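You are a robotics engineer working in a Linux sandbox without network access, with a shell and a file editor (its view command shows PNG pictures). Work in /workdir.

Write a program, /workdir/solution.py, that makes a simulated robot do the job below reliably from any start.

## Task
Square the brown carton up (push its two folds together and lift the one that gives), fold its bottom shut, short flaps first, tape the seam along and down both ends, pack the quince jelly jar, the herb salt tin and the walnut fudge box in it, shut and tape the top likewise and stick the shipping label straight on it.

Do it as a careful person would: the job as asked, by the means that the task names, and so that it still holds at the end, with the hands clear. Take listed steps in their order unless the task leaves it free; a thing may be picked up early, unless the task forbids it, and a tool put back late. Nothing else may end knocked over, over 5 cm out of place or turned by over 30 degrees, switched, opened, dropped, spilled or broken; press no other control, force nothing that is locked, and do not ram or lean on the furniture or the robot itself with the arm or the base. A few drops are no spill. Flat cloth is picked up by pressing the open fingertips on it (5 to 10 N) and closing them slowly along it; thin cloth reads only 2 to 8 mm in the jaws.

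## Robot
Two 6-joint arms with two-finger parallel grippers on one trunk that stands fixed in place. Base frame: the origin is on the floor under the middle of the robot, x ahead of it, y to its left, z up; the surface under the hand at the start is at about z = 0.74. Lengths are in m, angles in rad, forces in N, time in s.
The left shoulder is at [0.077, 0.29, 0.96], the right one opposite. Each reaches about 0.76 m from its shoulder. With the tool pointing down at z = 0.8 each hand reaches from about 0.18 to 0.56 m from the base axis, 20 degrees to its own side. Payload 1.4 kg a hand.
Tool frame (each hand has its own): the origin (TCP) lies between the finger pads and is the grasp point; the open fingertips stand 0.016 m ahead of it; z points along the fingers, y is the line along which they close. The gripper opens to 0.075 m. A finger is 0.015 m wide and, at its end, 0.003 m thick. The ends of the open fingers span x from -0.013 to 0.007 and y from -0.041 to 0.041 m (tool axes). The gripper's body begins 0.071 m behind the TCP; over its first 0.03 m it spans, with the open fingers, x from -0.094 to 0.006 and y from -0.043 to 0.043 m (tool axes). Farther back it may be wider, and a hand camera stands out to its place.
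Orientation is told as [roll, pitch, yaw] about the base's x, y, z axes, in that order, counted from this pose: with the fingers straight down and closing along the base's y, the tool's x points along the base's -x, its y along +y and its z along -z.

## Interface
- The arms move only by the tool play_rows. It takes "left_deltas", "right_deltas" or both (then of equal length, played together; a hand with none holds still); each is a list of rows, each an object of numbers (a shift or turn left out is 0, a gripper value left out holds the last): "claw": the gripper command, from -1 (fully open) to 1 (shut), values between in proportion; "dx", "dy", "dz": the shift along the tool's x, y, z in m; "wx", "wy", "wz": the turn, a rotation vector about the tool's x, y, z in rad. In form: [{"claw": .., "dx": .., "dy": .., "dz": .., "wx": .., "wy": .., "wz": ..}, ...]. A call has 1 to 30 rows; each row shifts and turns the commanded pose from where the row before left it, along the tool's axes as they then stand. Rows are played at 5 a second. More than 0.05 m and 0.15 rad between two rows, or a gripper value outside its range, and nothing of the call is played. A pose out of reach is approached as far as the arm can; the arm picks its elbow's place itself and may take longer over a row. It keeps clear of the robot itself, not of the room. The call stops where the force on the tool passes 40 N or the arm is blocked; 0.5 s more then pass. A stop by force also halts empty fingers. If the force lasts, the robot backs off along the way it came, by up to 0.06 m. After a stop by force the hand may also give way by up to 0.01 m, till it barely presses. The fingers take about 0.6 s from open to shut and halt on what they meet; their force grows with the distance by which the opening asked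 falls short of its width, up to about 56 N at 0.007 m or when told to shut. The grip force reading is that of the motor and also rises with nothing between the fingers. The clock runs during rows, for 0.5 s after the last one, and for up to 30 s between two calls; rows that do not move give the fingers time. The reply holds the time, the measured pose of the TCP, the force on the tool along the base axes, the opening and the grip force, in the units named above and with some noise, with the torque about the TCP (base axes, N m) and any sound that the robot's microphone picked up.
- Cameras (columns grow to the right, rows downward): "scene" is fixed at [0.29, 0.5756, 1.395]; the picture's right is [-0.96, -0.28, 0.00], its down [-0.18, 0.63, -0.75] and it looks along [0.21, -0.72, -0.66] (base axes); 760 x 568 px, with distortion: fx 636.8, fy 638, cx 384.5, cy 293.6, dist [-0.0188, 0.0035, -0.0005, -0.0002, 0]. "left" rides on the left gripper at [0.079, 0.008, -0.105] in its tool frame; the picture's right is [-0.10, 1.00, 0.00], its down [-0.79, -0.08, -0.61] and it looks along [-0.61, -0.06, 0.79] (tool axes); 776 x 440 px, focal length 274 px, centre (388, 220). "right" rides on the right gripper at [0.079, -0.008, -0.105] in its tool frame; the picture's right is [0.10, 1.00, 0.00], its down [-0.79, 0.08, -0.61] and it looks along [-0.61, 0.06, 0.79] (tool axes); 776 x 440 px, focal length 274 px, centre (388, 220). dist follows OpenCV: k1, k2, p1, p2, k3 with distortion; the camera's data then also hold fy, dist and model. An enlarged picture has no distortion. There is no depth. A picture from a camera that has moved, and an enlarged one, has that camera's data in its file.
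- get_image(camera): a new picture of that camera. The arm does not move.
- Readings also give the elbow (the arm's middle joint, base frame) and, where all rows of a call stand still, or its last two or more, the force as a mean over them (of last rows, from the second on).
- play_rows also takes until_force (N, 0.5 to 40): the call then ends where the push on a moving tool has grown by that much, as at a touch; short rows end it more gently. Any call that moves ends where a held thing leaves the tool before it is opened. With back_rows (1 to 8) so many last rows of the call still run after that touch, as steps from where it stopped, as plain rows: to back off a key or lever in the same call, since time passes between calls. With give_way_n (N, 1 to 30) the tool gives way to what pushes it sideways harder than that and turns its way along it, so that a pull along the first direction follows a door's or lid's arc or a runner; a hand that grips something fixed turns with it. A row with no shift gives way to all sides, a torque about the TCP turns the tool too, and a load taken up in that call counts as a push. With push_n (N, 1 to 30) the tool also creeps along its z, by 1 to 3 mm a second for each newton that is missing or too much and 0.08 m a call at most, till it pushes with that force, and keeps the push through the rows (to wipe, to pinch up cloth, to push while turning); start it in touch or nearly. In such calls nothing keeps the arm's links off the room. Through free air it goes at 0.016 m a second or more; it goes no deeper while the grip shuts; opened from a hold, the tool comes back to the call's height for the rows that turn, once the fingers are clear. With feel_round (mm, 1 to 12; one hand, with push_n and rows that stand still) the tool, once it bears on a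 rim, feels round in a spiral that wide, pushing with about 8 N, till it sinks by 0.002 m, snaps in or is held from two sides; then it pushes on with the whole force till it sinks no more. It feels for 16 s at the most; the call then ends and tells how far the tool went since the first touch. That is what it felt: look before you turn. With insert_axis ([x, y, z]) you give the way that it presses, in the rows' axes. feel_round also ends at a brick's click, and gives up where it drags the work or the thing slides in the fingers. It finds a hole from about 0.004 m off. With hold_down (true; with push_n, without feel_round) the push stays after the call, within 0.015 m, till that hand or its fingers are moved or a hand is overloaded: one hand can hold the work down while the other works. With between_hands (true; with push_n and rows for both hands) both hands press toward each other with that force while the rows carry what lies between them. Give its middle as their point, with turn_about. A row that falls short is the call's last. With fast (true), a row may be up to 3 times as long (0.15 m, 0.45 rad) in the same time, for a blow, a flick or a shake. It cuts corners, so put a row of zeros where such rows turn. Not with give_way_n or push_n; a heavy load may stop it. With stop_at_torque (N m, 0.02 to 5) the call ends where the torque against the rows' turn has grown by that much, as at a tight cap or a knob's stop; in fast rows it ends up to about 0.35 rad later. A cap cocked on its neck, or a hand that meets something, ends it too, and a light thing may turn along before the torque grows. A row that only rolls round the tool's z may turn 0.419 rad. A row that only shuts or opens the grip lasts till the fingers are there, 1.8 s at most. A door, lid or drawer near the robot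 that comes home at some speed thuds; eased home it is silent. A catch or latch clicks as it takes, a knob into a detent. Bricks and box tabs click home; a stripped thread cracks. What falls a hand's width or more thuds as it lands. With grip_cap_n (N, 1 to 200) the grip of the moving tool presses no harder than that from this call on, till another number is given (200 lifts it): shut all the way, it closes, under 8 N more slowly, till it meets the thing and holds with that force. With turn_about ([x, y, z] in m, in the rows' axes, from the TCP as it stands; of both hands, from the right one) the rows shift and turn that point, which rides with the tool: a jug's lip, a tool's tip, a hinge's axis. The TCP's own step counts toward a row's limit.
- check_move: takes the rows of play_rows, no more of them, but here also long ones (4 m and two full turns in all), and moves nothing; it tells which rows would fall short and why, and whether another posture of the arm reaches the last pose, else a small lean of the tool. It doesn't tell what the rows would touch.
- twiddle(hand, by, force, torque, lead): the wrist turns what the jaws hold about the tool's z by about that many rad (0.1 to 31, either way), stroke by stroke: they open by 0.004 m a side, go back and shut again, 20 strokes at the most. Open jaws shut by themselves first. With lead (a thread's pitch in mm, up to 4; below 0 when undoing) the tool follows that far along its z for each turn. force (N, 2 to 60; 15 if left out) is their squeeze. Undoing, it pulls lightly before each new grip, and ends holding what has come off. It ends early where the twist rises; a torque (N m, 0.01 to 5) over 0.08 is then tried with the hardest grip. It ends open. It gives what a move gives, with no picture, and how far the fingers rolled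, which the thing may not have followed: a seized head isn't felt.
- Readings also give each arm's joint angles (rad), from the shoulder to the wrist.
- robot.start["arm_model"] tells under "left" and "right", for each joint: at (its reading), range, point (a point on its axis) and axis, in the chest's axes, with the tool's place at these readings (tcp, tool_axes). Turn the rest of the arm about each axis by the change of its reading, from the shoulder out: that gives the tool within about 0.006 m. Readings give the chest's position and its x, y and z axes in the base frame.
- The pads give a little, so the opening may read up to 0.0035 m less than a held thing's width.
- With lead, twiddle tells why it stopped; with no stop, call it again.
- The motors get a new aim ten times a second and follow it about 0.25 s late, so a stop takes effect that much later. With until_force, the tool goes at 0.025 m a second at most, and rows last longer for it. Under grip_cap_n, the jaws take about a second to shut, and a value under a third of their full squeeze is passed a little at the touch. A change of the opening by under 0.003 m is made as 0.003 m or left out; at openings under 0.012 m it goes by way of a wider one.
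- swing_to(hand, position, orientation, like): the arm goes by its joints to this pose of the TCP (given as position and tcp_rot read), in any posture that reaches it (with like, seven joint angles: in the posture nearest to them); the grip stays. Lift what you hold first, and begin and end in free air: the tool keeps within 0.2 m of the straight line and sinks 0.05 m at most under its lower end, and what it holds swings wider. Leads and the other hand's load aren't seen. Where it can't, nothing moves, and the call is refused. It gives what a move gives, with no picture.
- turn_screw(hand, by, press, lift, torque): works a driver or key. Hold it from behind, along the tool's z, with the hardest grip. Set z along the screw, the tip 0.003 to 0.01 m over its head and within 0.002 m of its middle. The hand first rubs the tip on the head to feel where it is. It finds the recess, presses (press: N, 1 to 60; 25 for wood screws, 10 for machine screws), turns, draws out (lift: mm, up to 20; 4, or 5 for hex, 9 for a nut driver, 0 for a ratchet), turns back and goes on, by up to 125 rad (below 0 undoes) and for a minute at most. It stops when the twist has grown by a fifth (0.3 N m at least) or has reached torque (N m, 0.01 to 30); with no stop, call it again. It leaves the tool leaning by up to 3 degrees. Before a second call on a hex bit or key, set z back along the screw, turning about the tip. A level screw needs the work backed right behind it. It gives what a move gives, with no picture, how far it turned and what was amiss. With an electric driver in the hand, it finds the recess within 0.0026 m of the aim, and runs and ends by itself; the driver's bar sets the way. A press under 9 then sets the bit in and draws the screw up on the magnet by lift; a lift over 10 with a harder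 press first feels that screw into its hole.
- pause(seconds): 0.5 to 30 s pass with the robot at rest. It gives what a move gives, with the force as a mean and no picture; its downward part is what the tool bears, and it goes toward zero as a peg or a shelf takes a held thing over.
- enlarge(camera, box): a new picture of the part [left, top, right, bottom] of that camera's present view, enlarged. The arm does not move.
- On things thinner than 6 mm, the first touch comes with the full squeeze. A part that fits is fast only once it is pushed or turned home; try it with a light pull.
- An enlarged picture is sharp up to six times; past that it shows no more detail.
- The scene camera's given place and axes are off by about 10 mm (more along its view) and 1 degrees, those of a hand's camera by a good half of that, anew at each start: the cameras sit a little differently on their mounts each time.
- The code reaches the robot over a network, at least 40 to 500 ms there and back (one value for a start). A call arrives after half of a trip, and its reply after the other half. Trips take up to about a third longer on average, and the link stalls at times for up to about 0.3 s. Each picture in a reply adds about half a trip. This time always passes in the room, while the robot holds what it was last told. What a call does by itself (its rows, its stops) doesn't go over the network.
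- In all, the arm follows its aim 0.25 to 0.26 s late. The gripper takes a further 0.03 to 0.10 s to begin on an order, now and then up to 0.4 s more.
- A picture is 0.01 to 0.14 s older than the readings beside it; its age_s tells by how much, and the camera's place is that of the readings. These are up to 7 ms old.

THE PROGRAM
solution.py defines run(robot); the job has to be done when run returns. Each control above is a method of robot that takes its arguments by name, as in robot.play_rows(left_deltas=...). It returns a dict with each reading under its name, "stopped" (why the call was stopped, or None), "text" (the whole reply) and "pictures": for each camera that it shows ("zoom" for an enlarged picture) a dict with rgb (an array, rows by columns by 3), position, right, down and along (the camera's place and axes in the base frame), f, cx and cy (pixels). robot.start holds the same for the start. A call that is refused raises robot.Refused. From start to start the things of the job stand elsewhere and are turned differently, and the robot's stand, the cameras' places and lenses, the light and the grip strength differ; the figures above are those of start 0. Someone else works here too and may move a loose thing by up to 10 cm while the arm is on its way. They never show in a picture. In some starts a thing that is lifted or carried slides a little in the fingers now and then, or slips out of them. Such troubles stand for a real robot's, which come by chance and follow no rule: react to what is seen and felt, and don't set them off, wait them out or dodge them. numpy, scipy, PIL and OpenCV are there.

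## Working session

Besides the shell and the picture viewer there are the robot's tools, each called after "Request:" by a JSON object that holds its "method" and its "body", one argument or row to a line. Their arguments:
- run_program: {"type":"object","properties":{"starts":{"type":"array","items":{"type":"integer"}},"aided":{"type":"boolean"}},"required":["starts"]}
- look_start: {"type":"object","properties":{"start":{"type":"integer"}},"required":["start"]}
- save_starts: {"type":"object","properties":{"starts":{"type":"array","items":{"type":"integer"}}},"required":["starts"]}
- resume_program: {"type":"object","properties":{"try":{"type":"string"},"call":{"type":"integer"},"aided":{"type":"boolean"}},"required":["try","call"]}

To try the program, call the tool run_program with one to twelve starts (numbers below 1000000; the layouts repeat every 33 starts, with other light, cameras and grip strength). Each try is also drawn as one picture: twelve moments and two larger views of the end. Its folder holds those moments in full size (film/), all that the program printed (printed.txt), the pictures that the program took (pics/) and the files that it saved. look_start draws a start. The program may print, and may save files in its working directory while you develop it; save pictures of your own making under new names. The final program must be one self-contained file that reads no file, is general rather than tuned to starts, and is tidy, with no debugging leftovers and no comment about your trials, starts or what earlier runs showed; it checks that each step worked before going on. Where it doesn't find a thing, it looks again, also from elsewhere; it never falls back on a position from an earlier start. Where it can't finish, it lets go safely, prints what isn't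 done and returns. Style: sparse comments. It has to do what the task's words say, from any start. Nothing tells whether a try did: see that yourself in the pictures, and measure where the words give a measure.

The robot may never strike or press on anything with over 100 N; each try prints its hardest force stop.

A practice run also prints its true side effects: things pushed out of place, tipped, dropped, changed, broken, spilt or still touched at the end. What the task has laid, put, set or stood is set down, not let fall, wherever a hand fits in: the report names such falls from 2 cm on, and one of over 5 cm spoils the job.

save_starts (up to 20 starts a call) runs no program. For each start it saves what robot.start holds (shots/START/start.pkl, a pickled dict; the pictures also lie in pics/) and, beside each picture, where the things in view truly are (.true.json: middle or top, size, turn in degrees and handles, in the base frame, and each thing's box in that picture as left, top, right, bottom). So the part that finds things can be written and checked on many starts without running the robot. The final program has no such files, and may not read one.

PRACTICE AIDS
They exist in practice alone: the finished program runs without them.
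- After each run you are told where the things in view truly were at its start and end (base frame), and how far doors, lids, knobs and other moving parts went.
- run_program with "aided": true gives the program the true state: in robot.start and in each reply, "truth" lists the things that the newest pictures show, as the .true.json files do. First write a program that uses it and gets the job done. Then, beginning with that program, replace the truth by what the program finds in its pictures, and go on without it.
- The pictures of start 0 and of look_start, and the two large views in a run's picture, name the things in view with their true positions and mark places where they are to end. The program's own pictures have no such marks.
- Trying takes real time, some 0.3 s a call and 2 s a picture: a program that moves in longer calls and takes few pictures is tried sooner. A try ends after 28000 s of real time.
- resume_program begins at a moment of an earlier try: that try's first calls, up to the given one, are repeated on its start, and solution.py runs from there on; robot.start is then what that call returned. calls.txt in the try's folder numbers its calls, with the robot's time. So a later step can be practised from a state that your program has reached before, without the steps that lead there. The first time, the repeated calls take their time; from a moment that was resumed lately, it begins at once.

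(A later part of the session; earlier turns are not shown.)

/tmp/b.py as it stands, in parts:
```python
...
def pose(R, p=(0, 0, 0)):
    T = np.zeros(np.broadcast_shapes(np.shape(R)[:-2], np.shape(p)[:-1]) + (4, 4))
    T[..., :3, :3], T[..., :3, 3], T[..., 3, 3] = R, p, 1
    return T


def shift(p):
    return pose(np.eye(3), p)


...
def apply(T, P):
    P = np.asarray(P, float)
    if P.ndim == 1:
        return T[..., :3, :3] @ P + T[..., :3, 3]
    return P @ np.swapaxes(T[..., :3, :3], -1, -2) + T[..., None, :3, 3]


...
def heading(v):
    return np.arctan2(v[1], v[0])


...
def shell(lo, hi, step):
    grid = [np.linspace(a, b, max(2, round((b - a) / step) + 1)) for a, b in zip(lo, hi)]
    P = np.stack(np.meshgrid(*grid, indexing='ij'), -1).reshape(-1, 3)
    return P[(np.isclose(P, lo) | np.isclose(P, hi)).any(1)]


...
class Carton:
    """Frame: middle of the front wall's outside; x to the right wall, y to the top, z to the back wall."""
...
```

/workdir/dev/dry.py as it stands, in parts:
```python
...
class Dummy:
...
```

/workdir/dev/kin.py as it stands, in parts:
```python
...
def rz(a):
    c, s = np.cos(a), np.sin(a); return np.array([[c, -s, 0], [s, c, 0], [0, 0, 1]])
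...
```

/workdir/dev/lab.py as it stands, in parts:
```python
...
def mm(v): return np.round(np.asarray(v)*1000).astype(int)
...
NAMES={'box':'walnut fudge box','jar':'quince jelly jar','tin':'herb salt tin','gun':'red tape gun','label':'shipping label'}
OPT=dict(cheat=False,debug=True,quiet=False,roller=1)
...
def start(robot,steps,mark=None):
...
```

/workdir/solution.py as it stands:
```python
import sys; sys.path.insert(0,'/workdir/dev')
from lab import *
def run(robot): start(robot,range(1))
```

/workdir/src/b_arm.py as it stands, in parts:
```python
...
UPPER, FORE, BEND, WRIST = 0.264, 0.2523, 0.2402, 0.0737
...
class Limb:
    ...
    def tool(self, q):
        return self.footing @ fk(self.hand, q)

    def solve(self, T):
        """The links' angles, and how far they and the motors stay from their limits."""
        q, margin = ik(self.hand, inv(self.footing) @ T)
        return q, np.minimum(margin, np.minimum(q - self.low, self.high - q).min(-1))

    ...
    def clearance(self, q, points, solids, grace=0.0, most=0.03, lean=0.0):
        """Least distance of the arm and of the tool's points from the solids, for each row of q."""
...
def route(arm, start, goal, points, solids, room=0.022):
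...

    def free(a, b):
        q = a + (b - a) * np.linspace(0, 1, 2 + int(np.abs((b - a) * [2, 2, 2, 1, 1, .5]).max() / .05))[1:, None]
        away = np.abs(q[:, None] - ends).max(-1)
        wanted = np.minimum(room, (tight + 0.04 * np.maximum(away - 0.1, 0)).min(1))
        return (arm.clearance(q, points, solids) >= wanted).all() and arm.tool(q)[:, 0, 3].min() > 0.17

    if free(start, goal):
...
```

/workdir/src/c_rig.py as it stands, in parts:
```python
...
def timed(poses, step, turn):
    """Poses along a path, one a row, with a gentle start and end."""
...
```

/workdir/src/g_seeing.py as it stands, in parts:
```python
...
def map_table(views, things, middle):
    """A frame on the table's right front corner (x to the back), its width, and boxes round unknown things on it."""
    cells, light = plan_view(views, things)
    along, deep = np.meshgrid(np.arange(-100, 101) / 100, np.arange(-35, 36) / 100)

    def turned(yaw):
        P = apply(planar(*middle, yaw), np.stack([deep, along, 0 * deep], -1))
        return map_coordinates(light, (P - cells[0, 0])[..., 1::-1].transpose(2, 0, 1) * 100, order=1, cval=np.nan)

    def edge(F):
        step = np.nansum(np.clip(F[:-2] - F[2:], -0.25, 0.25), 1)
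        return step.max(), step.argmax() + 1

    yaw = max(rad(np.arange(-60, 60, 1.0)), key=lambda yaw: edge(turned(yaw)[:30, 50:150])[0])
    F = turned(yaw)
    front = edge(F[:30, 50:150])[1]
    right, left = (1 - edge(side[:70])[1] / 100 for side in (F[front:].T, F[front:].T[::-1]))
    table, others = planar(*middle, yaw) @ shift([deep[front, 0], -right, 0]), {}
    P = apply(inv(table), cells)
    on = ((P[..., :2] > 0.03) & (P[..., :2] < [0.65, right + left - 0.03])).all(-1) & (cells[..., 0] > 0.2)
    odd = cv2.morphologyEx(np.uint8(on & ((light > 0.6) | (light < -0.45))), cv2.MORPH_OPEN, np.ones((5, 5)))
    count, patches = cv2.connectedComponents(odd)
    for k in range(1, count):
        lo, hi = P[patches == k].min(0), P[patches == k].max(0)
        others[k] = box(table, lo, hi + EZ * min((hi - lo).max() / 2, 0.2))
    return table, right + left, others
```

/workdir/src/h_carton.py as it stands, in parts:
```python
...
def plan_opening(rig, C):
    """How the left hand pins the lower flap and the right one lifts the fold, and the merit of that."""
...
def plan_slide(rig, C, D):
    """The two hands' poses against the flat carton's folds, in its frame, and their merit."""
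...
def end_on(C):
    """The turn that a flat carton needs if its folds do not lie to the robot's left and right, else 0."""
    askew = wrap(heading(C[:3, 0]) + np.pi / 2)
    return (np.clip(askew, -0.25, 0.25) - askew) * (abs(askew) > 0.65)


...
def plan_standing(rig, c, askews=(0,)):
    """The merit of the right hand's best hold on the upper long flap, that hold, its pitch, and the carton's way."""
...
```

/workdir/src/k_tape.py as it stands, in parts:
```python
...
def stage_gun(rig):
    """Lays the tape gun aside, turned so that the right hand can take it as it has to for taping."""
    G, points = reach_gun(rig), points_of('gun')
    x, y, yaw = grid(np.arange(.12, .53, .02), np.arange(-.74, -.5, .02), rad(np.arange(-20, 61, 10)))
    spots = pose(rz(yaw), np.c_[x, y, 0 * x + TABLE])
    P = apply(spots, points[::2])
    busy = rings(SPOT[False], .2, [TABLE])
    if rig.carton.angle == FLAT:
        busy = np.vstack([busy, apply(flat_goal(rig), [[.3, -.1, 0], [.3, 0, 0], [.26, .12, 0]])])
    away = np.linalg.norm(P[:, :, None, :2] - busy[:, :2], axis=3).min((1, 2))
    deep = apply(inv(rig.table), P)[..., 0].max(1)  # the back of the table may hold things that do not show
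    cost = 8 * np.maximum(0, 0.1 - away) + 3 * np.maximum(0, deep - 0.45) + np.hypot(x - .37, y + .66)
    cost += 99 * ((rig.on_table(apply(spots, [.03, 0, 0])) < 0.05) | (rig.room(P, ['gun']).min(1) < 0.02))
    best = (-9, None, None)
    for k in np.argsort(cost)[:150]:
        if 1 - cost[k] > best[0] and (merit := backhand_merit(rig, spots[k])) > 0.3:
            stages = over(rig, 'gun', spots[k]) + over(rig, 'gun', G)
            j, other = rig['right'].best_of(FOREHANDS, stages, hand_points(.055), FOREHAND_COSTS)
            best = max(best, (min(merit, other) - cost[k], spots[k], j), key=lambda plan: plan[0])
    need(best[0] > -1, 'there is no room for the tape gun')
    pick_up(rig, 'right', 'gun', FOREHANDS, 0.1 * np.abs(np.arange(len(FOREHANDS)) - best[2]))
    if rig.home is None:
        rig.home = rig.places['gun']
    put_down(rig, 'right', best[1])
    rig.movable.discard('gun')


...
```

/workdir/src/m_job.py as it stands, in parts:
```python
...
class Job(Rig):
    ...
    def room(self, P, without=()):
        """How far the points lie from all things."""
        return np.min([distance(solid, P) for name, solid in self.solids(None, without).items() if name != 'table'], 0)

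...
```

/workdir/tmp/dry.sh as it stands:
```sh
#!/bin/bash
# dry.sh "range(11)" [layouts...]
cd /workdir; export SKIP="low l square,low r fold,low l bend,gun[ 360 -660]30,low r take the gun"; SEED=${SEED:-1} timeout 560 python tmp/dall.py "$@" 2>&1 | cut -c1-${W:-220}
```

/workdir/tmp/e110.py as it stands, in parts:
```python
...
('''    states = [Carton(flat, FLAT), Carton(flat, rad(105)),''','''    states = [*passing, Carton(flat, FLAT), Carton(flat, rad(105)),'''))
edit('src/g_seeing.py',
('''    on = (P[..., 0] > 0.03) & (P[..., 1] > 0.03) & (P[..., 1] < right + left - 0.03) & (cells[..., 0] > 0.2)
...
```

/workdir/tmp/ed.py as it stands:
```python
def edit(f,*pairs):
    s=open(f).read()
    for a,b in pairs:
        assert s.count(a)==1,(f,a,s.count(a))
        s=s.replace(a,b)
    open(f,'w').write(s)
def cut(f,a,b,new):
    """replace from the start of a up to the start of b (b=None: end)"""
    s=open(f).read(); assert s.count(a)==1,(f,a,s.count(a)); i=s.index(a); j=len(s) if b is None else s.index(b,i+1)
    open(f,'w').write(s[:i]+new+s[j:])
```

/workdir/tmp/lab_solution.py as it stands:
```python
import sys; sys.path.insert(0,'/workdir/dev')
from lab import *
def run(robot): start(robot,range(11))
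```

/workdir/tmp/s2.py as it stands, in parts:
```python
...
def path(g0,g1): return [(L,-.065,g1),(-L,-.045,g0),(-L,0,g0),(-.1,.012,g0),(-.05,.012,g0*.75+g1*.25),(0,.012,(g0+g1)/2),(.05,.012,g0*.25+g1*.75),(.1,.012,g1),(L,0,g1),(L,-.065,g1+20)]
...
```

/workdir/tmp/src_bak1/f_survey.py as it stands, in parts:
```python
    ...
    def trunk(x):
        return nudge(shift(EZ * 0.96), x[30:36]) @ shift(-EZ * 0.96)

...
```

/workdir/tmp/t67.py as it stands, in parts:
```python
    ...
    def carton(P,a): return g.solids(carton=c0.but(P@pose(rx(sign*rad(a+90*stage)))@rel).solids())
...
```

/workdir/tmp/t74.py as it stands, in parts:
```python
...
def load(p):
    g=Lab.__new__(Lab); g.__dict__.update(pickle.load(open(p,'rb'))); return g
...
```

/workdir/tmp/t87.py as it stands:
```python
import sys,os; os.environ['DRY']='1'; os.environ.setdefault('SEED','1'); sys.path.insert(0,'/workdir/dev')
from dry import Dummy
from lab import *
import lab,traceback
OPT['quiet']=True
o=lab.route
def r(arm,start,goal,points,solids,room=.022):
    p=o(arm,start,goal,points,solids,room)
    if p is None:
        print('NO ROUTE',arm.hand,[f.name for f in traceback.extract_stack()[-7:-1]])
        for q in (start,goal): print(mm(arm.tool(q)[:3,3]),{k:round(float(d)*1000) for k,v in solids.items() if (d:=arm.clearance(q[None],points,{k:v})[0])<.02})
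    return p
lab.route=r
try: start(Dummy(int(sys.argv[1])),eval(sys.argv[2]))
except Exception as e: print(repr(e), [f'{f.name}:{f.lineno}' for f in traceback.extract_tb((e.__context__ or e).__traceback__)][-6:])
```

```bash
cd /workdir; sed -i 's/grid(np.arange(.12, .53, .02), np.arange(-.74, -.5, .02), rad(np.arange(-20, 61, 10)))/grid(np.arange(.24, .53, .02), np.arange(-.74, -.5, .02), rad(np.arange(0, 61, 10)))/' src/k_tape.py; python tmp/t87.py 321 "range(11)" | cut -c1-300;  tail -n +35 tmp/synth1.txt | sed 's/box\[[-0-9 ]*\]; //g; s/jar\[[-0-9 ]*\]; //g; s/tin\[[-0-9 ]*\]//g; s/off [^;]*; //' | cut -c1-200
```

```text
off [ 3 -1] [-4  1]
  low l square the carton: m=0.26 z=[ 0.38 -0.67 -0.64]
  low l bend a long flap: m=0.32 z=[ 0.67 -0.67 -0.31]
  CLOSE sweep 278 {'r:others 1': -2}
  CLOSE roll_on 127 {'r:others 1': 2}
  low r turn the carton over: m=-0.02 z=[ 0.29  0.86 -0.43]
[151 325s] HITCH the right hand finds no way to turn the carton over
AssertionError('HITCH the right hand finds no way to turn the carton over') ['persist:167', 'turn_over:375', 'choose:239', 'need:24']
134 (26s,778s): gun[ 360 -660]10; 
135 (27s,754s): gun[ 380 -660]30; 
136 (15s,0s): [0 0s] HITCH the flat carton lies out of reach; EXC ^^^^^^^^^; File "/workdir/src/m_job.py", line 172, in persist; rig.debug('HITCH ' + reason); ~~~~~~~~~^^^^^^^^^^^^^^^^^^^; File "/work
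137 (28s,774s): gun[ 360 -640]10; 
138 (26s,758s): CLOSE turn_over 360 {'l:sheet ': 2}; 
139 (25s,769s): gun[ 380 -660]20; 
140 (24s,767s): gun[ 360 -660]20; 
141 (30s,757s): gun[ 380 -660]10; 
142 (32s,724s): gun[ 360 -660]20; 
143 (73s,800s): gun[ 300 -640]10; slide[37  0]-10; 
144 (17s,266s): [130 266s] HITCH the left hand cannot reach; EXC ine 242, in seal; File "/workdir/src/m_job.py", line 172, in persist; rig.debug('HITCH ' + reason); ~~~~~~~~~^^^^^^^^^^^^^^^^^^^; File 
145 (34s,787s): gun[ 360 -640]50; slide[25  0]0; 
146 (38s,753s): gun[ 380 -660]20; CLOSE square_up 304 {'arms': 4}; ; CLOSE bend 93 {'l:told slab': 2}
147 (34s,779s): gun[ 380 -660]20; low r turn the carton over: m=0.45; ; CLOSE follow 40 {'arms': 4}
```

```bash
cd /workdir; sed -n '/^def turn_over/,/^def turned_over/p' src/h_carton.py; python tmp/t87.py 144 "range(5)" | cut -c1-300; python - <<'EOF'
import sys,os; os.environ['DRY']='1'; sys.path.insert(0,'/workdir/dev')
from lab import *
Ls=pickle.load(open('/workdir/dev/layouts.pkl','rb'))
for n in (136,144):
    L=Ls[n]; print(n,mm(L['table'][0][:2,3]),[(k,mm(L[k][:2,3]),round(deg(heading(L[k][:3,0])))) for k in ('carton',*NAMES)],[(mm(inv(v[0])[:3,3]),mm(v[1])) for v in L['table'][2].values()])
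EOF
```

```text
def turn_over(rig):
    """Two fingertips lift the carton by its ends and roll it toward its heavy, shut side."""
    c, lid = rig.carton, rig.carton.lid()
    first = lid[2, 2] > 0.5
    pivot = apply(lid, [0, 0, -.079])
    start, end = planar(*pivot[:2], heading(lid[:3, 0]), pivot[2]), planar(*TURNED, .821)
    way = [(0, pivot[2], 0, 0), (.15, .875, 10, 10), (.5, .9, 36, 36), (1, .89, 65, 65), (1, end[2, 3], 65, 90)]
    frames = [between(start, end, t) for t, *_ in way]
    frames = [raised(P, z - P[2, 3]) for P, (_, z, *_) in zip(frames, way)]
    H = {}
    for hand in HANDS:
        inward = EX * SIDE[hand]
        F = shift(-inward * (LONG / 2 + CARD))
        stages = [(start @ shift(-inward * .02) @ F, rig.solids())]
        for P, (*_, turn, roll) in zip(frames, way):
            T = P @ pose(rx(rad(turn))) @ F
            body = c.but(P @ pose(rx(rad(roll))) @ inv(start) @ c.frame).solids()
            stages.append((T, rig.solids(carton=body), P[:3, :3] @ inward * 7))
        H[hand] = F @ rig[hand].choose('turn the carton over', stages, lambda R: off_corner(inward @ R))

    def both(P, turn, out=0.0):
        return {hand: P @ pose(rx(rad(turn)), -EX * SIDE[hand] * out) @ H[hand] for hand in HANDS}

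    def squeeze(P, force, up=0.0):
        return {hand: P[:3, 0] * SIDE[hand] * force + EZ * up for hand in HANDS}

    rig.travel(**both(start, 0, .02), jaws=dict.fromkeys(HANDS, 0))
    rig.confirm()
    on_side, shut = (c.but(end @ pose(rx(rad(roll))) @ inv(start) @ c.frame) for roll in (90 * first, 0))
    rig.expect(standing(*TURNED, upright=True), on_side.resting(), shut.resting())
    rig.move(**both(start, 0, .004), step=.01)
    rig.settle(*HANDS)
    rig.move(**both(start, 0), step=.005, pushes=squeeze(start, 7))
    for P, (*_, turn, roll) in zip(frames[1:], way[1:]):
        rig.together(both(P, turn), .015, .09, pushes=squeeze(P, 7, .6 * (roll < 90)))
        rig.debug(f'turn {roll}')
    rig.press(**squeeze(end, 0))
    rig.move(**both(end, 65, .03), step=.012)
    rig.things['carton'] = {**rig.outcomes[0].solids(), 'side': box(end, [-.11, -.11, -.1], [.11, .11, .075])}
    rig.travel(**REST)
    rig.review()


def turned_over(rig):
off [2 2] [1 0]
  low l bend a long flap: m=0.32 z=[ 0.67 -0.67 -0.31]
[130 266s] HITCH the left hand cannot reach
AssertionError('HITCH the left hand cannot reach') ['lay_strip:244', 'travel:275', 'sweep:278', 'play:86', 'play:176', 'need:24']
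136 [ 191 -825] [('carton', array([ 381, -152]), -90), ('box', array([222, 138]), 94), ('jar', array([327,  62]), -96), ('tin', array([306, 168]), -100), ('gun', array([ 391, -525]), 0), ('label', array([441,  98]), -16)] [(array([ 737, -165,  840]), array([ 95, 235, 100]))]
144 [ 310 -775] [('carton', array([ 507, -103]), -95), ('box', array([384, 149]), 96), ('jar', array([494,  86]), -96), ('tin', array([503, 188]), -85), ('gun', array([ 467, -436]), 1), ('label', array([616, 110]), 1)] [(array([ 840, -359,  758]), array([35, 26, 18])), (array([ 849, -160,  773]), array([51, 66, 33])), (array([847,  26, 758]), array([36, 30, 18]))]
```

```bash
cd /workdir; sed -n 166,186p src/c_rig.py; sed -n '/def path_to/,$p' src/c_rig.py; sed -n 1,27p src/b_arm.py | grep -n "REST\|LOW\|HIGH"; grep -n "^REST" src/*.py; cat > tmp/t88.py <<'EOF'
import sys,os; os.environ['DRY']='1'; os.environ.setdefault('SEED','1'); sys.path.insert(0,'/workdir/dev')
from dry import Dummy
from lab import *
import lab
OPT['quiet']=True
g=start(Dummy(int(sys.argv[1])),[0]); C=g.carton.frame; rim = shell([-.11, -.127, .005], [.255, .127, .005], .03); about=end_on(C)
for x in (0,.025,.05,.075,.1):
  for y in (0,-.03,-.06,-.09,-.12):
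    row=[]
    for t in (-20,-10,0,10):
        D=shift([x,y,0])@C@shift(EX*.07)@pose(rz(about+rad(t)))@shift(-EX*.07)
        r=g.room(apply(D,rim),g.movable).min()
        if r<.005: row.append(f'room{r*1000:.0f}'.rjust(19)); continue
        a=plan_opening(g,D)[2]; b=plan_standing(g,Carton(D,rad(45)))[0] if a>.1 else 0; c=plan_slide(g,C,D)[1] if b>.1 else 0
        row.append(f'{r*1000:3.0f} {a:4.1f} {b:4.1f} {c:4.1f}'.rjust(19))
    print(x,y,*row)
EOF
python tmp/t88.py 136
```

```text
            if len(arm.load):
                solids.append(box(arm.now(), arm.load.min(0), arm.load.max(0)))
        return [solid for solid in solids if distance(solid, eye) > 0.012]

    def play(self, paths, jaws=None, pushes=None, late=False, **options):
        """Follows a pose a row with each hand, while its push goes over to the one given."""
        count = max(map(len, paths.values()))
        pushes = {hand: push if np.ndim(push) == 2 else np.linspace(self[hand].push, push, count + 1)[1:]
                  for hand, push in (pushes or {}).items()}
        for hand, path in paths.items():
            need(self[hand].solve(np.array(path))[1].min() > -0.02, f'the {hand} hand cannot reach')
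        jaws = {hand: np.atleast_1d(widths) for hand, widths in (jaws or {}).items()}
        for hand, widths in jaws.items():
            self[hand].jaws = widths[-1]
        first = 0
        while first < count:
            rows, states = {hand + '_deltas': [] for hand in paths}, [{hand: self[hand].state() for hand in paths}]
            for i in range(first, min(count, first + 30)):
                for hand, path in paths.items():
                    arm = self[hand]
                    if hand in pushes:
    def path_to(self, hand, goal, jaws, solids):
        arm = self[hand]
        q, margin = arm.solve(goal)
        need(margin > 0, f'the {hand} hand cannot reach')
        points = np.vstack([arm.points(), hand_points(jaws)[:2 * len(FINGER)]])
        corners = route(arm, arm.angles(arm.aim), q, points, solids)
        need(corners, f'no free way for the {hand} hand')
        steps = [a + (b - a) * t for a, b in zip(corners, corners[1:]) for t in np.arange(12) / 12]
        return timed(list(arm.tool(np.array(steps + [q]))), 0.042, 0.13)

    def travel(self, jaws=None, without=(), **goals):
        """Takes the hands to their goals round all that is known, together where that is safe."""
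        jaws = jaws or {}
        if len(goals) == 2:
            paths = {hand: self.path_to(hand, goal, jaws.get(hand, self[hand].jaws), self.solids(None, without))
                     for hand, goal in goals.items()}
            if self.apart(paths):
                self.sweep(paths, jaws)
                return
        for hand, goal in goals.items():
            path = self.path_to(hand, goal, jaws.get(hand, self[hand].jaws), self.solids(hand, without))
            self.sweep({hand: path}, jaws)

    def sweep(self, paths, jaws):
        self.play(paths, {hand: jaws[hand] for hand in paths if hand in jaws}, dict.fromkeys(paths, 0 * EZ), late=True)
        for hand, path in paths.items():
            if len(path) > 4 and gap(self[hand].now(), self[hand].aim)[0] < 0.03:
                self[hand].realign()

    def apart(self, paths):
        arm = self['right']
        for i in range(max(map(len, paths.values()))):
            left, right = (paths[hand][min(i, len(paths[hand]) - 1)] for hand in HANDS)
            if arm.clearance(arm.angles(right)[None], arm.points(), self['left'].solids(left, OPEN))[0] < 0.025:
                return False
        return True

    def settle(self, *hands, tries=3, within=0.0022):
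        """Takes out what friction has left of the way to the aim."""
        need(max(gap(self[h].now(), self[h].aim)[0] for h in hands) < 0.025, 'a hand is held up')
        for _ in range(tries):
            off = [h for h in hands if (np.array(gap(self[h].now(), self[h].aim)) > [within, 0.015]).any()]
            for arm in map(self.arms.get, off):
                miss = arm.angles(arm.aim) - arm.joints()
                onward = np.sign(miss) * arm.lag > 0.9
                large = np.abs(miss) > np.where(onward, 0.003, 0.004)
                arm.trim = np.where(large, np.where(onward, arm.trim + 0.65 * miss, -0.3 * miss), arm.trim)
                arm.lag = np.where(large, np.sign(miss), arm.lag)
            if off:
                self.play({hand: [self[hand].aim] * 2 for hand in off})


def other_of(hand):
    return 'left' if hand == 'right' else 'right'
3:LOW = np.array([-2.583, -1.536, 0.035, -1.536, 0.035, -2.059])
4:HIGH = np.array([3.019, 2.059, 3.054, 1.536, 3.107, 2.059])
src/b_arm.py:90:REST = {'left': fk('left', np.array([.3, -.75, 1.8, 1.3, 1.57, -.3])),
off [ 7 -1] [4 3]
0 0   65 -0.8  0.0  0.0   82 -2.1  0.0  0.0   74 -2.9  0.0  0.0   62 -0.1  0.0  0.0
0 -0.03   65 -0.8  0.0  0.0   85 -2.0  0.0  0.0  104 -0.2  0.0  0.0   82 -0.0  0.0  0.0
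0 -0.06   69 -0.7  0.0  0.0   89 -0.1  0.0  0.0  106 -0.0  0.0  0.0   82 -0.0  0.0  0.0
0 -0.09   75 -0.8  0.0  0.0   93 -0.1  0.0  0.0  106 -0.1  0.0  0.0   82 -0.1  0.0  0.0
0 -0.12   80 -0.2  0.0  0.0   97 -0.0  0.0  0.0  106 -0.0  0.0  0.0   82 -0.0  0.0  0.0
0.025 0   55  0.2 -0.0  0.0   80 -0.7  0.0  0.0   74 -1.6  0.0  0.0   55 -0.1  0.0  0.0
0.025 -0.03   55  0.2 -0.1  0.0   80 -0.7  0.0  0.0  104 -0.2  0.0  0.0   80 -0.0  0.0  0.0
0.025 -0.06   55  0.2 -0.0  0.0   80 -0.2  0.0  0.0  109 -0.2  0.0  0.0   85 -0.2  0.0  0.0
0.025 -0.09   55  0.2  0.0  0.0   80 -0.2  0.0  0.0  109 -0.0  0.0  0.0   90 -0.1  0.0  0.0
0.025 -0.12   55  0.3  0.0  0.0   80 -0.1  0.0  0.0  109 -0.0  0.0  0.0   96 -0.0  0.0  0.0
0.05 0   30  1.0 -0.3  0.0   55  0.5 -0.1  0.0   75 -0.3  0.0  0.0   54 -0.1  0.0  0.0
0.05 -0.03   30  1.0 -0.3  0.0   55  0.4 -0.2  0.0   84 -0.0  0.0  0.0   55 -0.1  0.0  0.0
0.05 -0.06   30  1.0 -0.3  0.0   55  0.4 -0.2  0.0   84 -0.1  0.0  0.0   61 -0.0  0.0  0.0
0.05 -0.09   30  1.0 -0.3  0.0   55  0.4 -0.2  0.0   84 -0.0  0.0  0.0   66 -0.1  0.0  0.0
0.05 -0.12   30  1.0 -0.3  0.0   55  0.5 -0.1  0.0   84 -0.2  0.0  0.0   71 -0.0  0.0  0.0
0.075 0    5  1.0 -0.7  0.0   30  1.0 -0.5  0.0   59  1.0 -0.3  0.0   29  0.6 -0.9  0.0
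0.075 -0.03    5  1.0 -0.7  0.0   30  1.0 -0.5  0.0   59  1.0 -0.3  0.0   31  0.7 -0.9  0.0
0.075 -0.06    5  1.0 -0.7  0.0   30  1.0 -0.5  0.0   59  0.9 -0.3  0.0   36  0.3 -0.8  0.0
0.075 -0.09    5  1.0 -0.7  0.0   30  1.0 -0.5  0.0   59  0.9 -0.3  0.0   41  0.0  0.0  0.0
0.075 -0.12    5  1.0 -0.7  0.0   30  1.0 -0.5  0.0   59  0.5 -0.3  0.0   46 -0.1  0.0  0.0
0.1 0              room-5               room5   34  1.0 -1.1  0.0               room4
0.1 -0.03              room-5               room5   34  1.0 -1.1  0.0    9  1.0 -1.9  0.0
0.1 -0.06              room-5               room5   34  1.0 -1.1  0.0   15  0.8 -1.6  0.0
0.1 -0.09              room-5               room5   34  1.0 -1.1  0.0   19  0.4 -1.4  0.0
0.1 -0.12              room-5               room5   34  1.0 -1.1  0.0   23 -0.1  0.0  0.0
```

```bash
cd /workdir; python - <<'EOF'
import json,numpy as np
j=json.load(open('/workdir/shots/24/pics/000_scene.json')); f=j.get('f',j.get('fx')); e=np.array(j['position'])
ray=lambda p:np.array(j['along'])+(p[0]-j['cx'])/f*np.array(j['right'])+(p[1]-j['cy'])/f*np.array(j['down'])
hit=lambda p:e+ray(p)*(.74-e[2])/ray(p)[2]
L,R=hit((130,346)),hit((309,196)); u=(L-R)/np.linalg.norm(L-R); d=ray((222,30)); T=e+d*((R-e)@u)/(d@u); v=T-R
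print(v.round(3),np.linalg.norm(v),np.degrees(np.arctan2(np.hypot(*v[:2]),v[2])))
EOF
cat > tmp/t89.py <<'EOF'
import sys,os; os.environ['DRY']='1'; os.environ.setdefault('SEED','1'); sys.path.insert(0,'/workdir/dev')
from dry import Dummy
from lab import *
import lab
OPT['quiet']=True
o=lab.route
def r(arm,start,goal,points,solids,room=.022):
    p=o(arm,start,goal,points,solids,room)
    q=np.array([a+(b-a)*t for a,b in zip(p,p[1:]) for t in np.arange(12)/12]); q2,m=arm.solve(arm.tool(q))
    P=timed(list(arm.tool(np.vstack([q,goal]))),.042,.13); q3,m3=arm.solve(np.array(P))
    if min(m.min(),m3.min())<.03: k=m3.argmin(); print(arm.hand,len(p),m.min().round(2),m3.min().round(2),k,len(P),'\n',np.round(p[0],2),np.round(p[-1],2),q3[max(k-1,0):k+2].round(2),q[m.argmin()].round(2))
    return p
lab.route=r
try: start(Dummy(int(sys.argv[1])),eval(sys.argv[2]))
except Exception as e: print(repr(e))
EOF
python tmp/t89.py 144 "range(5)"; sed -n '/^def ik/,/^def /p' src/b_arm.py; grep -n "BEND" src/b_arm.py | head -3
```

```text
[ 0.107 -0.099  0.26 ] 0.2985247780267335 29.275605041997316
off [2 2] [1 0]
  low l bend a long flap: m=0.32 z=[ 0.67 -0.67 -0.31]
left 4 -2.18 -2.15 16 28 
 [ 0.55  0.79  0.95  1.08  0.66 -1.17] [ 0.24 -0.78  1.8   1.33  1.53 -0.34] [[ 0.3  -0.74  1.38  0.97  1.32 -0.88]
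 [-2.89 -0.4   1.48  3.68  1.81  2.27]
 [-2.89 -0.39  1.52  3.62  1.78  2.31]] [ 0.27 -0.79  1.39  0.97  1.31 -0.88]
[130 266s] HITCH the left hand cannot reach
AssertionError('HITCH the left hand cannot reach')
def ik(hand, T):
    """Joint angles, and how far they stay from their limits."""
    s, R = SIDE[hand], T[..., :3, :3]
    d = T[..., :3, 3] - R @ FLANGE - base_of(hand)
    swing = np.arctan2(d[..., 1], d[..., 0])
    Q = rz(-swing) @ R
    yaw = np.arcsin(np.clip(-Q[..., 1, 2], -1, 1))
    pitch = wrap(np.arctan2(Q[..., 0, 2], Q[..., 2, 2]) - 2.3) + 2.3
    M = rx(-yaw) @ ry(-pitch) @ Q
    r = np.hypot(d[..., 0], d[..., 1]) - 0.02 - WRIST * np.sin(pitch)
    z = d[..., 2] - WRIST * np.cos(pitch)
    span = np.hypot(r, z)
    bend = np.arccos(np.clip((span ** 2 - UPPER ** 2 - FORE ** 2) / (2 * UPPER * FORE), -1, 1))
    lean = np.arctan2(r, z) - np.arctan2(FORE * np.sin(bend), UPPER + FORE * np.cos(bend))
    q = np.stack([s * swing, lean, bend + BEND, pitch - lean - bend - BEND, s * yaw + np.pi / 2,
                  s * np.arctan2(M[..., 1, 0], M[..., 0, 0])], -1)
    return q, np.minimum(np.minimum(q - LOW, HIGH - q).min(-1), (UPPER + FORE - span) * 10)


def levers(hand, q, point):
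6:UPPER, FORE, BEND, WRIST = 0.264, 0.2523, 0.2402, 0.0737
25:    wrist = elbow + (H @ ry(q[1] + q[2] - BEND))[..., 2] * FORE
29:    forearm = elbow - (H @ ry(q[1] + q[2]))[..., 0] * FORE * np.sin(BEND)
```

```bash
cd /workdir; cat > tmp/e111.py <<'EOF'
import sys; sys.path.insert(0,'tmp')
from ed import *
edit('src/b_arm.py',
('''    def free(a, b):
''','''    def ahead(q):
        """How far the wrist stays from the shoulder's upright axis, and the tool from the trunk."""
        wrist = np.sin(np.cumsum(q[:, 1:4], 1) - [0, BEND, 0]) @ [UPPER, FORE, WRIST] + 0.02
        return np.array([wrist.min(), arm.tool(q)[:, 0, 3].min()])

    def free(a, b):
'''),
('''.all() and arm.tool(q)[:, 0, 3].min() > 0.17
''','''.all() and (ahead(q) > least).all()

    least = np.minimum([0.025, 0.17], ahead(ends) - 0.01)'''))
edit('src/g_seeing.py',
('''        others[k] = box(table, lo, hi + EZ * min((hi - lo).max() / 2, 0.2))
''','''        leaflet = lo[0] > 0.35 and hi[1] - lo[1] > 0.25  # it leans back
        others[k] = box(table @ pose(ry(0.44 * leaflet), lo), [0, 0, 0], hi - lo + EZ * (hi - lo).max() / 2)
'''))
EOF
python tmp/e111.py; sed -n '/^def route/,/random = /p' src/b_arm.py; cat > tmp/t90.py <<'EOF'
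import sys,os; os.environ['DRY']='1'; sys.path.insert(0,'/workdir/dev')
from lab import *
Ls=pickle.load(open('/workdir/dev/layouts.pkl','rb'))
for n,L in Ls.items():
    T,w,o=L['table']; new={}
    for k,v in o.items():
        c=(inv(T)@inv(v[0])); 
        if abs(c[2,2]-1)>1e-6: new[k]=v; continue
        lo,hi=c[:3,3]-v[1],c[:3,3]+v[1]; hi[2]=lo[2]; hi[0]=min(hi[0],.65)
        leaflet=lo[0]>.35 and hi[1]-lo[1]>.25
        new[k]=box(T@pose(ry(.44*leaflet),lo),[0,0,0],hi-lo+EZ*(hi-lo).max()/2)
    L['table']=(T,w,new)
pickle.dump(Ls,open('/workdir/dev/layouts.pkl','wb'))
EOF
python tmp/t90.py; tail -n +49 tmp/synth1.txt | sed 's/box\[[-0-9 ]*\]; //g; s/jar\[[-0-9 ]*\]; //g; s/tin\[[-0-9 ]*\]//g; s/off [^;]*; //' | cut -c1-200; W=700 tmp/dry.sh "range(11)" 321 136 144
```

```text
def route(arm, start, goal, points, solids, room=0.022):
    """Joint angles that lead from start to goal clear of the solids, or None."""
    ends = np.array([start, goal])
    tight = np.minimum(room, arm.clearance(ends, points, solids) - 0.002)

    def ahead(q):
        """How far the wrist stays from the shoulder's upright axis, and the tool from the trunk."""
        wrist = np.sin(np.cumsum(q[:, 1:4], 1) - [0, BEND, 0]) @ [UPPER, FORE, WRIST] + 0.02
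        return np.array([wrist.min(), arm.tool(q)[:, 0, 3].min()])

    def free(a, b):
        q = a + (b - a) * np.linspace(0, 1, 2 + int(np.abs((b - a) * [2, 2, 2, 1, 1, .5]).max() / .05))[1:, None]
        away = np.abs(q[:, None] - ends).max(-1)
        wanted = np.minimum(room, (tight + 0.04 * np.maximum(away - 0.1, 0)).min(1))
        return (arm.clearance(q, points, solids) >= wanted).all() and (ahead(q) > least).all()

    least = np.minimum([0.025, 0.17], ahead(ends) - 0.01)
    if free(start, goal):
        return [start, goal]
    random = np.random.default_rng(1)
148 (33s,752s): 
149 (32s,747s): gun[ 360 -660]0; 
150 (30s,788s): gun[ 360 -660]10; 
151 (35s,810s): gun[ 380 -660]10; slide[  0 -30]0; 
152 (35s,806s): gun[ 360 -680]0; slide[ 23 -23]-20; 
153 (33s,799s): gun[ 400 -640]30; slide[25  0]0; CLOSE square_up 304 {'arms': 0}; 
154 (30s,783s): gun[ 360 -640]40; 
155 (24s,738s): gun[ 360 -660]0; 
321 (61s,794s): off [ 3 -1] [-4  1]; gun[ 240 -520]0; twist to[ 401 -138]-114; low r turn the carton over: m=0.23; box[330 -20]; jar[330 -20]; tin[330 -20]; CLOSE sweep 278 {'r:others 1': -4}; CLOSE roll_on 127 {'r:others 1': -1}
136 (45s,386s): off [ 7 -1] [4 3]; gun[ 360 -660]10; slide[63 -1]10; CLOSE pin_flap 164 {'l:told slab': 2}; tin[390 240]; jar[350   0]; low l take the box: m=-0.11; [187 386s] HITCH the left hand finds no way to take the box; EXC                                                ^^^^^^^; AssertionError: HITCH the left hand finds no way to take the box
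144 (38s,752s): off [2 2] [1 0]; gun[ 360 -660]40; box[370 -20]; jar[370 -20]; tin[370 -20]
```

```bash
cd /workdir; python - <<'EOF'
import sys; sys.path.insert(0,'tmp')
from ed import *
edit('src/b_arm.py',
('''    least = np.minimum([0.025, 0.17], ahead(ends) - 0.01)
    if free''','''    if free'''),
('''    ends = np.array([start, goal])
    tight = np.minimum(room, arm.clearance(ends, points, solids) - 0.002)

    def ahead(q):''','''    def ahead(q):'''),
('''    if free(start, goal):
''','''    ends = np.array([start, goal])
    tight = np.minimum(room, arm.clearance(ends, points, solids) - 0.002)
    least = np.minimum([0.025, 0.17], ahead(ends) - 0.01)
    if free(start, goal):
'''))
import pickle,numpy as np
Ls=pickle.load(open('/workdir/dev/layouts.pkl','rb'))
for k in ('box','jar','tin','label'): print(k,sorted(round(Ls[n][k][0,3],3) for n in range(33))[:4])
EOF
cp tmp/lab_solution.py solution.py; pkill -f dall.py; tail -n +57 tmp/synth1.txt | sed 's/box\[[-0-9 ]*\]; //g; s/jar\[[-0-9 ]*\]; //g; s/tin\[[-0-9 ]*\]//g; s/off [^;]*; //' | cut -c1-200; python tmp/t87.py 321 "range(3)" | cut -c1-200
```

```text
box [np.float64(0.269), np.float64(0.278), np.float64(0.293), np.float64(0.298)]
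jar [np.float64(0.376), np.float64(0.396), np.float64(0.406), np.float64(0.41)]
tin [np.float64(0.387), np.float64(0.415), np.float64(0.418), np.float64(0.423)]
label [np.float64(0.496), np.float64(0.533), np.float64(0.539), np.float64(0.543)]
156 (43s,777s): gun[ 380 -660]10; slide[ 50 -30]0; 
157 (51s,760s): gun[ 380 -660]40; CLOSE square_up 304 {'arms': 0}; ; CLOSE sweep 278 {'l:sheet ': 2}
158 (54s,786s): gun[ 380 -540]10; slide[ 0 30]0; 
159 (43s,756s): gun[ 360 -660]20; 
off [ 3 -1] [-4  1]
  low l square the carton: m=0.26 z=[ 0.38 -0.67 -0.64]
```

Request:
{"method": "run_program", "body": {
  "starts": [24,57,90],
  "aided": true
}}

```text
start 24: the program ran to its end; ended at 641 s after 395 calls; force stops 0; side effects: none; picture: runs/110_start24/film.png
truly, at the start (base frame, m): brown carton middle [0.422, -0.152, 0.742], turned -168.0 degrees; quince jelly jar middle [0.589, 0.059, 0.777], turned -100.0 degrees; brown carton inside top [0.412, -0.106, 0.816], turned -168.0 degrees; herb salt tin middle [0.676, 0.151, 0.77], turned -144.0 degrees; walnut fudge box middle [0.57, 0.179, 0.758], turned -122.0 degrees; shipping label middle [0.685, -0.024, 0.815], turned -156.0 degrees; brown carton back wall middle [0.281, -0.183, 0.751], turned to 178.0 degrees (shut 90.0, open 0.0); brown carton back bottom flap middle [0.261, -0.094, 0.751], turned to 0.0 degrees (shut 90.0, open 0.0); brown carton right bottom flap middle [0.23, -0.105, 0.744], turned to 0.0 degrees (shut 90.0, open 0.0); brown carton back top flap middle [0.3, -0.271, 0.751], turned to 0.1 degrees (shut 90.0, open 0.0); brown carton front bottom flap middle [0.403, -0.064, 0.742], turned to 0.0 degrees (shut 90.0, open 0.0); brown carton left wall middle [0.454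, -0.145, 0.749], turned to 2.0 degrees (shut 90.0, open 0.0); brown carton left bottom flap middle [0.436, -0.061, 0.749], turned to 0.0 degrees (shut 90.0, open 0.0); brown carton front top flap middle [0.441, -0.24, 0.742], turned to 0.1 degrees (shut 90.0, open 0.0); brown carton left top flap middle [0.472, -0.229, 0.749], turned to 0.0 degrees (shut 90.0, open 0.0); red tape gun middle [0.295, -0.372, 0.769], turned -51.0 degrees
truly, at the end (base frame, m): brown carton middle [0.47, -0.054, 0.742], turned -138.0 degrees; quince jelly jar middle [0.446, 0.131, 0.777], turned -82.0 degrees; brown carton inside top [0.438, -0.019, 0.816], turned -138.0 degrees; herb salt tin middle [0.676, 0.151, 0.77], turned -144.0 degrees; walnut fudge box middle [0.57, 0.179, 0.758], turned -122.0 degrees; shipping label middle [0.685, -0.024, 0.815], turned -156.0 degrees; brown carton back wall middle [0.361, -0.15, 0.751], turned to 178.0 degrees (shut 90.0, open 0.0); brown carton right bottom flap middle [0.28, -0.108, 0.744], turned to -0.0 degrees (shut 90.0, open 0.0); brown carton back bottom flap middle [0.301, -0.083, 0.751], turned to 0.0 degrees (shut 90.0, open 0.0); brown carton back top flap middle [0.421, -0.218, 0.751], turned to 0.3 degrees (shut 90.0, open 0.0); red tape gun middle [0.292, -0.536, 0.769], turned 50.0 degrees
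truly, parts that move: brown carton back wall turns from 90 (shut) to 0 (open) degrees: 178 at the start, 178 to 178 on the way, 178 at the end; brown carton back bottom flap turns from 90 (shut) to 0 (open) degrees: 0 at the start, 0 to 0 on the way, 0 at the end; brown carton right bottom flap turns from 90 (shut) to 0 (open) degrees: 0 at the start, 0 to 0 on the way, -0 at the end; brown carton back top flap turns from 90 (shut) to 0 (open) degrees: 0.1 at the start, 0.1 to 0.3 on the way, 0.3 at the end; brown carton front bottom flap turns from 90 (shut) to 0 (open) degrees: 0 at the start, 0 to 0 on the way, -0 at the end; brown carton left wall turns from 90 (shut) to 0 (open) degrees: 2 at the start, 2 to 2 on the way, 2 at the end; brown carton left bottom flap turns from 90 (shut) to 0 (open) degrees: 0 at the start, 0 to 0 on the way, 0 at the end; brown carton front top flap turns from 90 (shut) to 0 (open) degrees: 0.1 at the start, 0.1 to 0.1 on the way, 0.1 at the end

start 57: the program ran to its end; ended at 912 s after 453 calls; force stops 0; side effects: none; picture: runs/110_start57/film.png
truly, at the start (base frame, m): brown carton middle [0.422, -0.152, 0.742], turned -168.0 degrees; quince jelly jar middle [0.589, 0.059, 0.777], turned -100.0 degrees; brown carton inside top [0.412, -0.106, 0.816], turned -168.0 degrees; herb salt tin middle [0.676, 0.151, 0.77], turned -144.0 degrees; walnut fudge box middle [0.57, 0.179, 0.758], turned -122.0 degrees; shipping label middle [0.685, -0.024, 0.815], turned -156.0 degrees; brown carton back wall middle [0.281, -0.183, 0.751], turned to 178.0 degrees (shut 90.0, open 0.0); brown carton back bottom flap middle [0.261, -0.094, 0.751], turned to 0.0 degrees (shut 90.0, open 0.0); brown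 carton right bottom flap middle [0.23, -0.105, 0.744], turned to 0.0 degrees (shut 90.0, open 0.0); brown carton back top flap middle [0.3, -0.271, 0.751], turned to 0.1 degrees (shut 90.0, open 0.0); brown carton front bottom flap middle [0.403, -0.064, 0.742], turned to 0.0 degrees (shut 90.0, open 0.0); brown carton left wall middle [0.454, -0.145, 0.749], turned to 2.0 degrees (shut 90.0, open 0.0); brown carton left bottom flap middle [0.436, -0.061, 0.749], turned to 0.0 degrees (shut 90.0, open 0.0); brown carton front top flap middle [0.441, -0.24, 0.742], turned to 0.1 degrees (shut 90.0, open 0.0); brown carton left top flap middle [0.472, -0.229, 0.749], turned to 0.0 degrees (shut 90.0, open 0.0); red tape gun middle [0.295, -0.372, 0.769], turned -51.0 degrees
truly, at the end (base frame, m): brown carton middle [0.477, -0.044, 0.742], turned -145.0 degrees; quince jelly jar middle [0.453, 0.139, 0.777], turned -108.0 degrees; brown carton inside top [0.45, -0.006, 0.816], turned -145.0 degrees; herb salt tin middle [0.676, 0.151, 0.77], turned -144.0 degrees; walnut fudge box middle [0.57, 0.179, 0.758], turned -122.0 degrees; shipping label middle [0.685, -0.024, 0.815], turned -156.0 degrees; brown carton back wall middle [0.359, -0.128, 0.751], turned to 178.0 degrees (shut 90.0, open 0.0); brown carton back top flap middle [0.411, -0.201, 0.751], turned to 0.1 degrees (shut 90.0, open 0.0); brown carton right bottom flap middle [0.283, -0.076, 0.744], turned to -0.0 degrees (shut 90.0, open 0.0); brown carton back bottom flap middle [0.307, -0.054, 0.751], turned to 0.0 degrees (shut 90.0, open 0.0); red tape gun middle [0.276, -0.555, 0.769], turned 50.0 degrees
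truly, parts that move: brown carton back wall turns from 90 (shut) to 0 (open) degrees: 178 at the start, 178 to 178 on the way, 178 at the end; brown carton back bottom flap turns from 90 (shut) to 0 (open) degrees: 0 at the start, 0 to 0 on the way, 0 at the end; brown carton right bottom flap turns from 90 (shut) to 0 (open) degrees: 0 at the start, 0 to 0 on the way, -0 at the end; brown carton back top flap turns from 90 (shut) to 0 (open) degrees: 0.1 at the start, 0.1 to 0.1 on the way, 0.1 at the end; brown carton front bottom flap turns from 90 (shut) to 0 (open) degrees: 0 at the start, 0 to 0 on the way, 0 at the end; brown carton left wall turns from 90 (shut) to 0 (open) degrees: 2 at the start, 2 to 2 on the way, 2 at the end; brown carton left bottom flap turns from 90 (shut) to 0 (open) degrees: 0 at the start, 0 to 0 on the way, 0 at the end; brown carton front top flap turns from 90 (shut) to 0 (open) degrees: 0.1 at the start, 0.1 to 0.1 on the way, 0.1 at the end

start 90: the program ran to its end; ended at 809 s after 429 calls; force stops 1, the hardest at 40 N; side effects: none; picture: runs/110_start90/film.png
truly, at the start (base frame, m): brown carton middle [0.422, -0.152, 0.742], turned -168.0 degrees; quince jelly jar middle [0.589, 0.059, 0.777], turned -100.0 degrees; brown carton inside top [0.412, -0.106, 0.816], turned -168.0 degrees; herb salt tin middle [0.676, 0.151, 0.77], turned -144.0 degrees; walnut fudge box middle [0.57, 0.179, 0.758], turned -122.0 degrees; shipping label middle [0.685, -0.024, 0.815], turned -156.0 degrees; brown carton back wall middle [0.281, -0.183, 0.751], turned to 178.0 degrees (shut 90.0, open 0.0); brown carton back top flap middle [0.3, -0.271, 0.751], turned to 0.1 degrees (shut 90.0,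 open 0.0); brown carton front top flap middle [0.441, -0.24, 0.742], turned to 0.1 degrees (shut 90.0, open 0.0); brown carton left wall middle [0.454, -0.145, 0.749], turned to 2.0 degrees (shut 90.0, open 0.0); brown carton back bottom flap middle [0.261, -0.094, 0.751], turned to 0.0 degrees (shut 90.0, open 0.0); brown carton left top flap middle [0.472, -0.229, 0.749], turned to 0.0 degrees (shut 90.0, open 0.0); brown carton right bottom flap middle [0.23, -0.105, 0.744], turned to 0.0 degrees (shut 90.0, open 0.0); brown carton front bottom flap middle [0.403, -0.064, 0.742], turned to 0.0 degrees (shut 90.0, open 0.0); brown carton left bottom flap middle [0.436, -0.061, 0.749], turned to 0.0 degrees (shut 90.0, open 0.0); red tape gun middle [0.295, -0.372, 0.769], turned -51.0 degrees
truly, at the end (base frame, m): brown carton middle [0.463, -0.036, 0.742], turned -127.0 degrees; quince jelly jar middle [0.474, 0.139, 0.777], turned -104.0 degrees; brown carton inside top [0.426, -0.007, 0.816], turned -127.0 degrees; herb salt tin middle [0.676, 0.151, 0.77], turned -144.0 degrees; walnut fudge box middle [0.57, 0.179, 0.758], turned -122.0 degrees; shipping label middle [0.685, -0.024, 0.815], turned -156.0 degrees; brown carton right bottom flap middle [0.287, -0.125, 0.744], turned to -0.0 degrees (shut 90.0, open 0.0); brown carton back bottom flap middle [0.304, -0.097, 0.751], turned to 0.0 degrees (shut 90.0, open 0.0); brown carton back wall middle [0.375, -0.151, 0.751], turned to 178.0 degrees (shut 90.0, open 0.0); brown carton right top flap middle [0.424, -0.229, 0.744], turned to -0.0 degrees (shut 90.0, open 0.0); brown carton back top flap middle [0.447, -0.206, 0.751], turned to 0.1 degrees (shut 90.0, open 0.0); red tape gun middle [0.28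, -0.549, 0.769], turned 50.0 degrees
truly, parts that move: brown carton back wall turns from 90 (shut) to 0 (open) degrees: 178 at the start, 178 to 178 on the way, 178 at the end; brown carton back top flap turns from 90 (shut) to 0 (open) degrees: 0.1 at the start, 0.1 to 0.1 on the way, 0.1 at the end; brown carton front top flap turns from 90 (shut) to 0 (open) degrees: 0.1 at the start, 0.1 to 0.1 on the way, 0.1 at the end; brown carton left wall turns from 90 (shut) to 0 (open) degrees: 2 at the start, 2 to 2 on the way, 2 at the end; brown carton back bottom flap turns from 90 (shut) to 0 (open) degrees: 0 at the start, 0 to 0 on the way, 0 at the end; brown carton left top flap turns from 90 (shut) to 0 (open) degrees: 0 at the start, 0 to 0 on the way, 0 at the end; brown carton right bottom flap turns from 90 (shut) to 0 (open) degrees: 0 at the start, 0 to 0 on the way, -0 at the end; brown carton front bottom flap turns from 90 (shut) to 0 (open) degrees: 0 at the start, 0 to 0 on the way, 0 at the end
```

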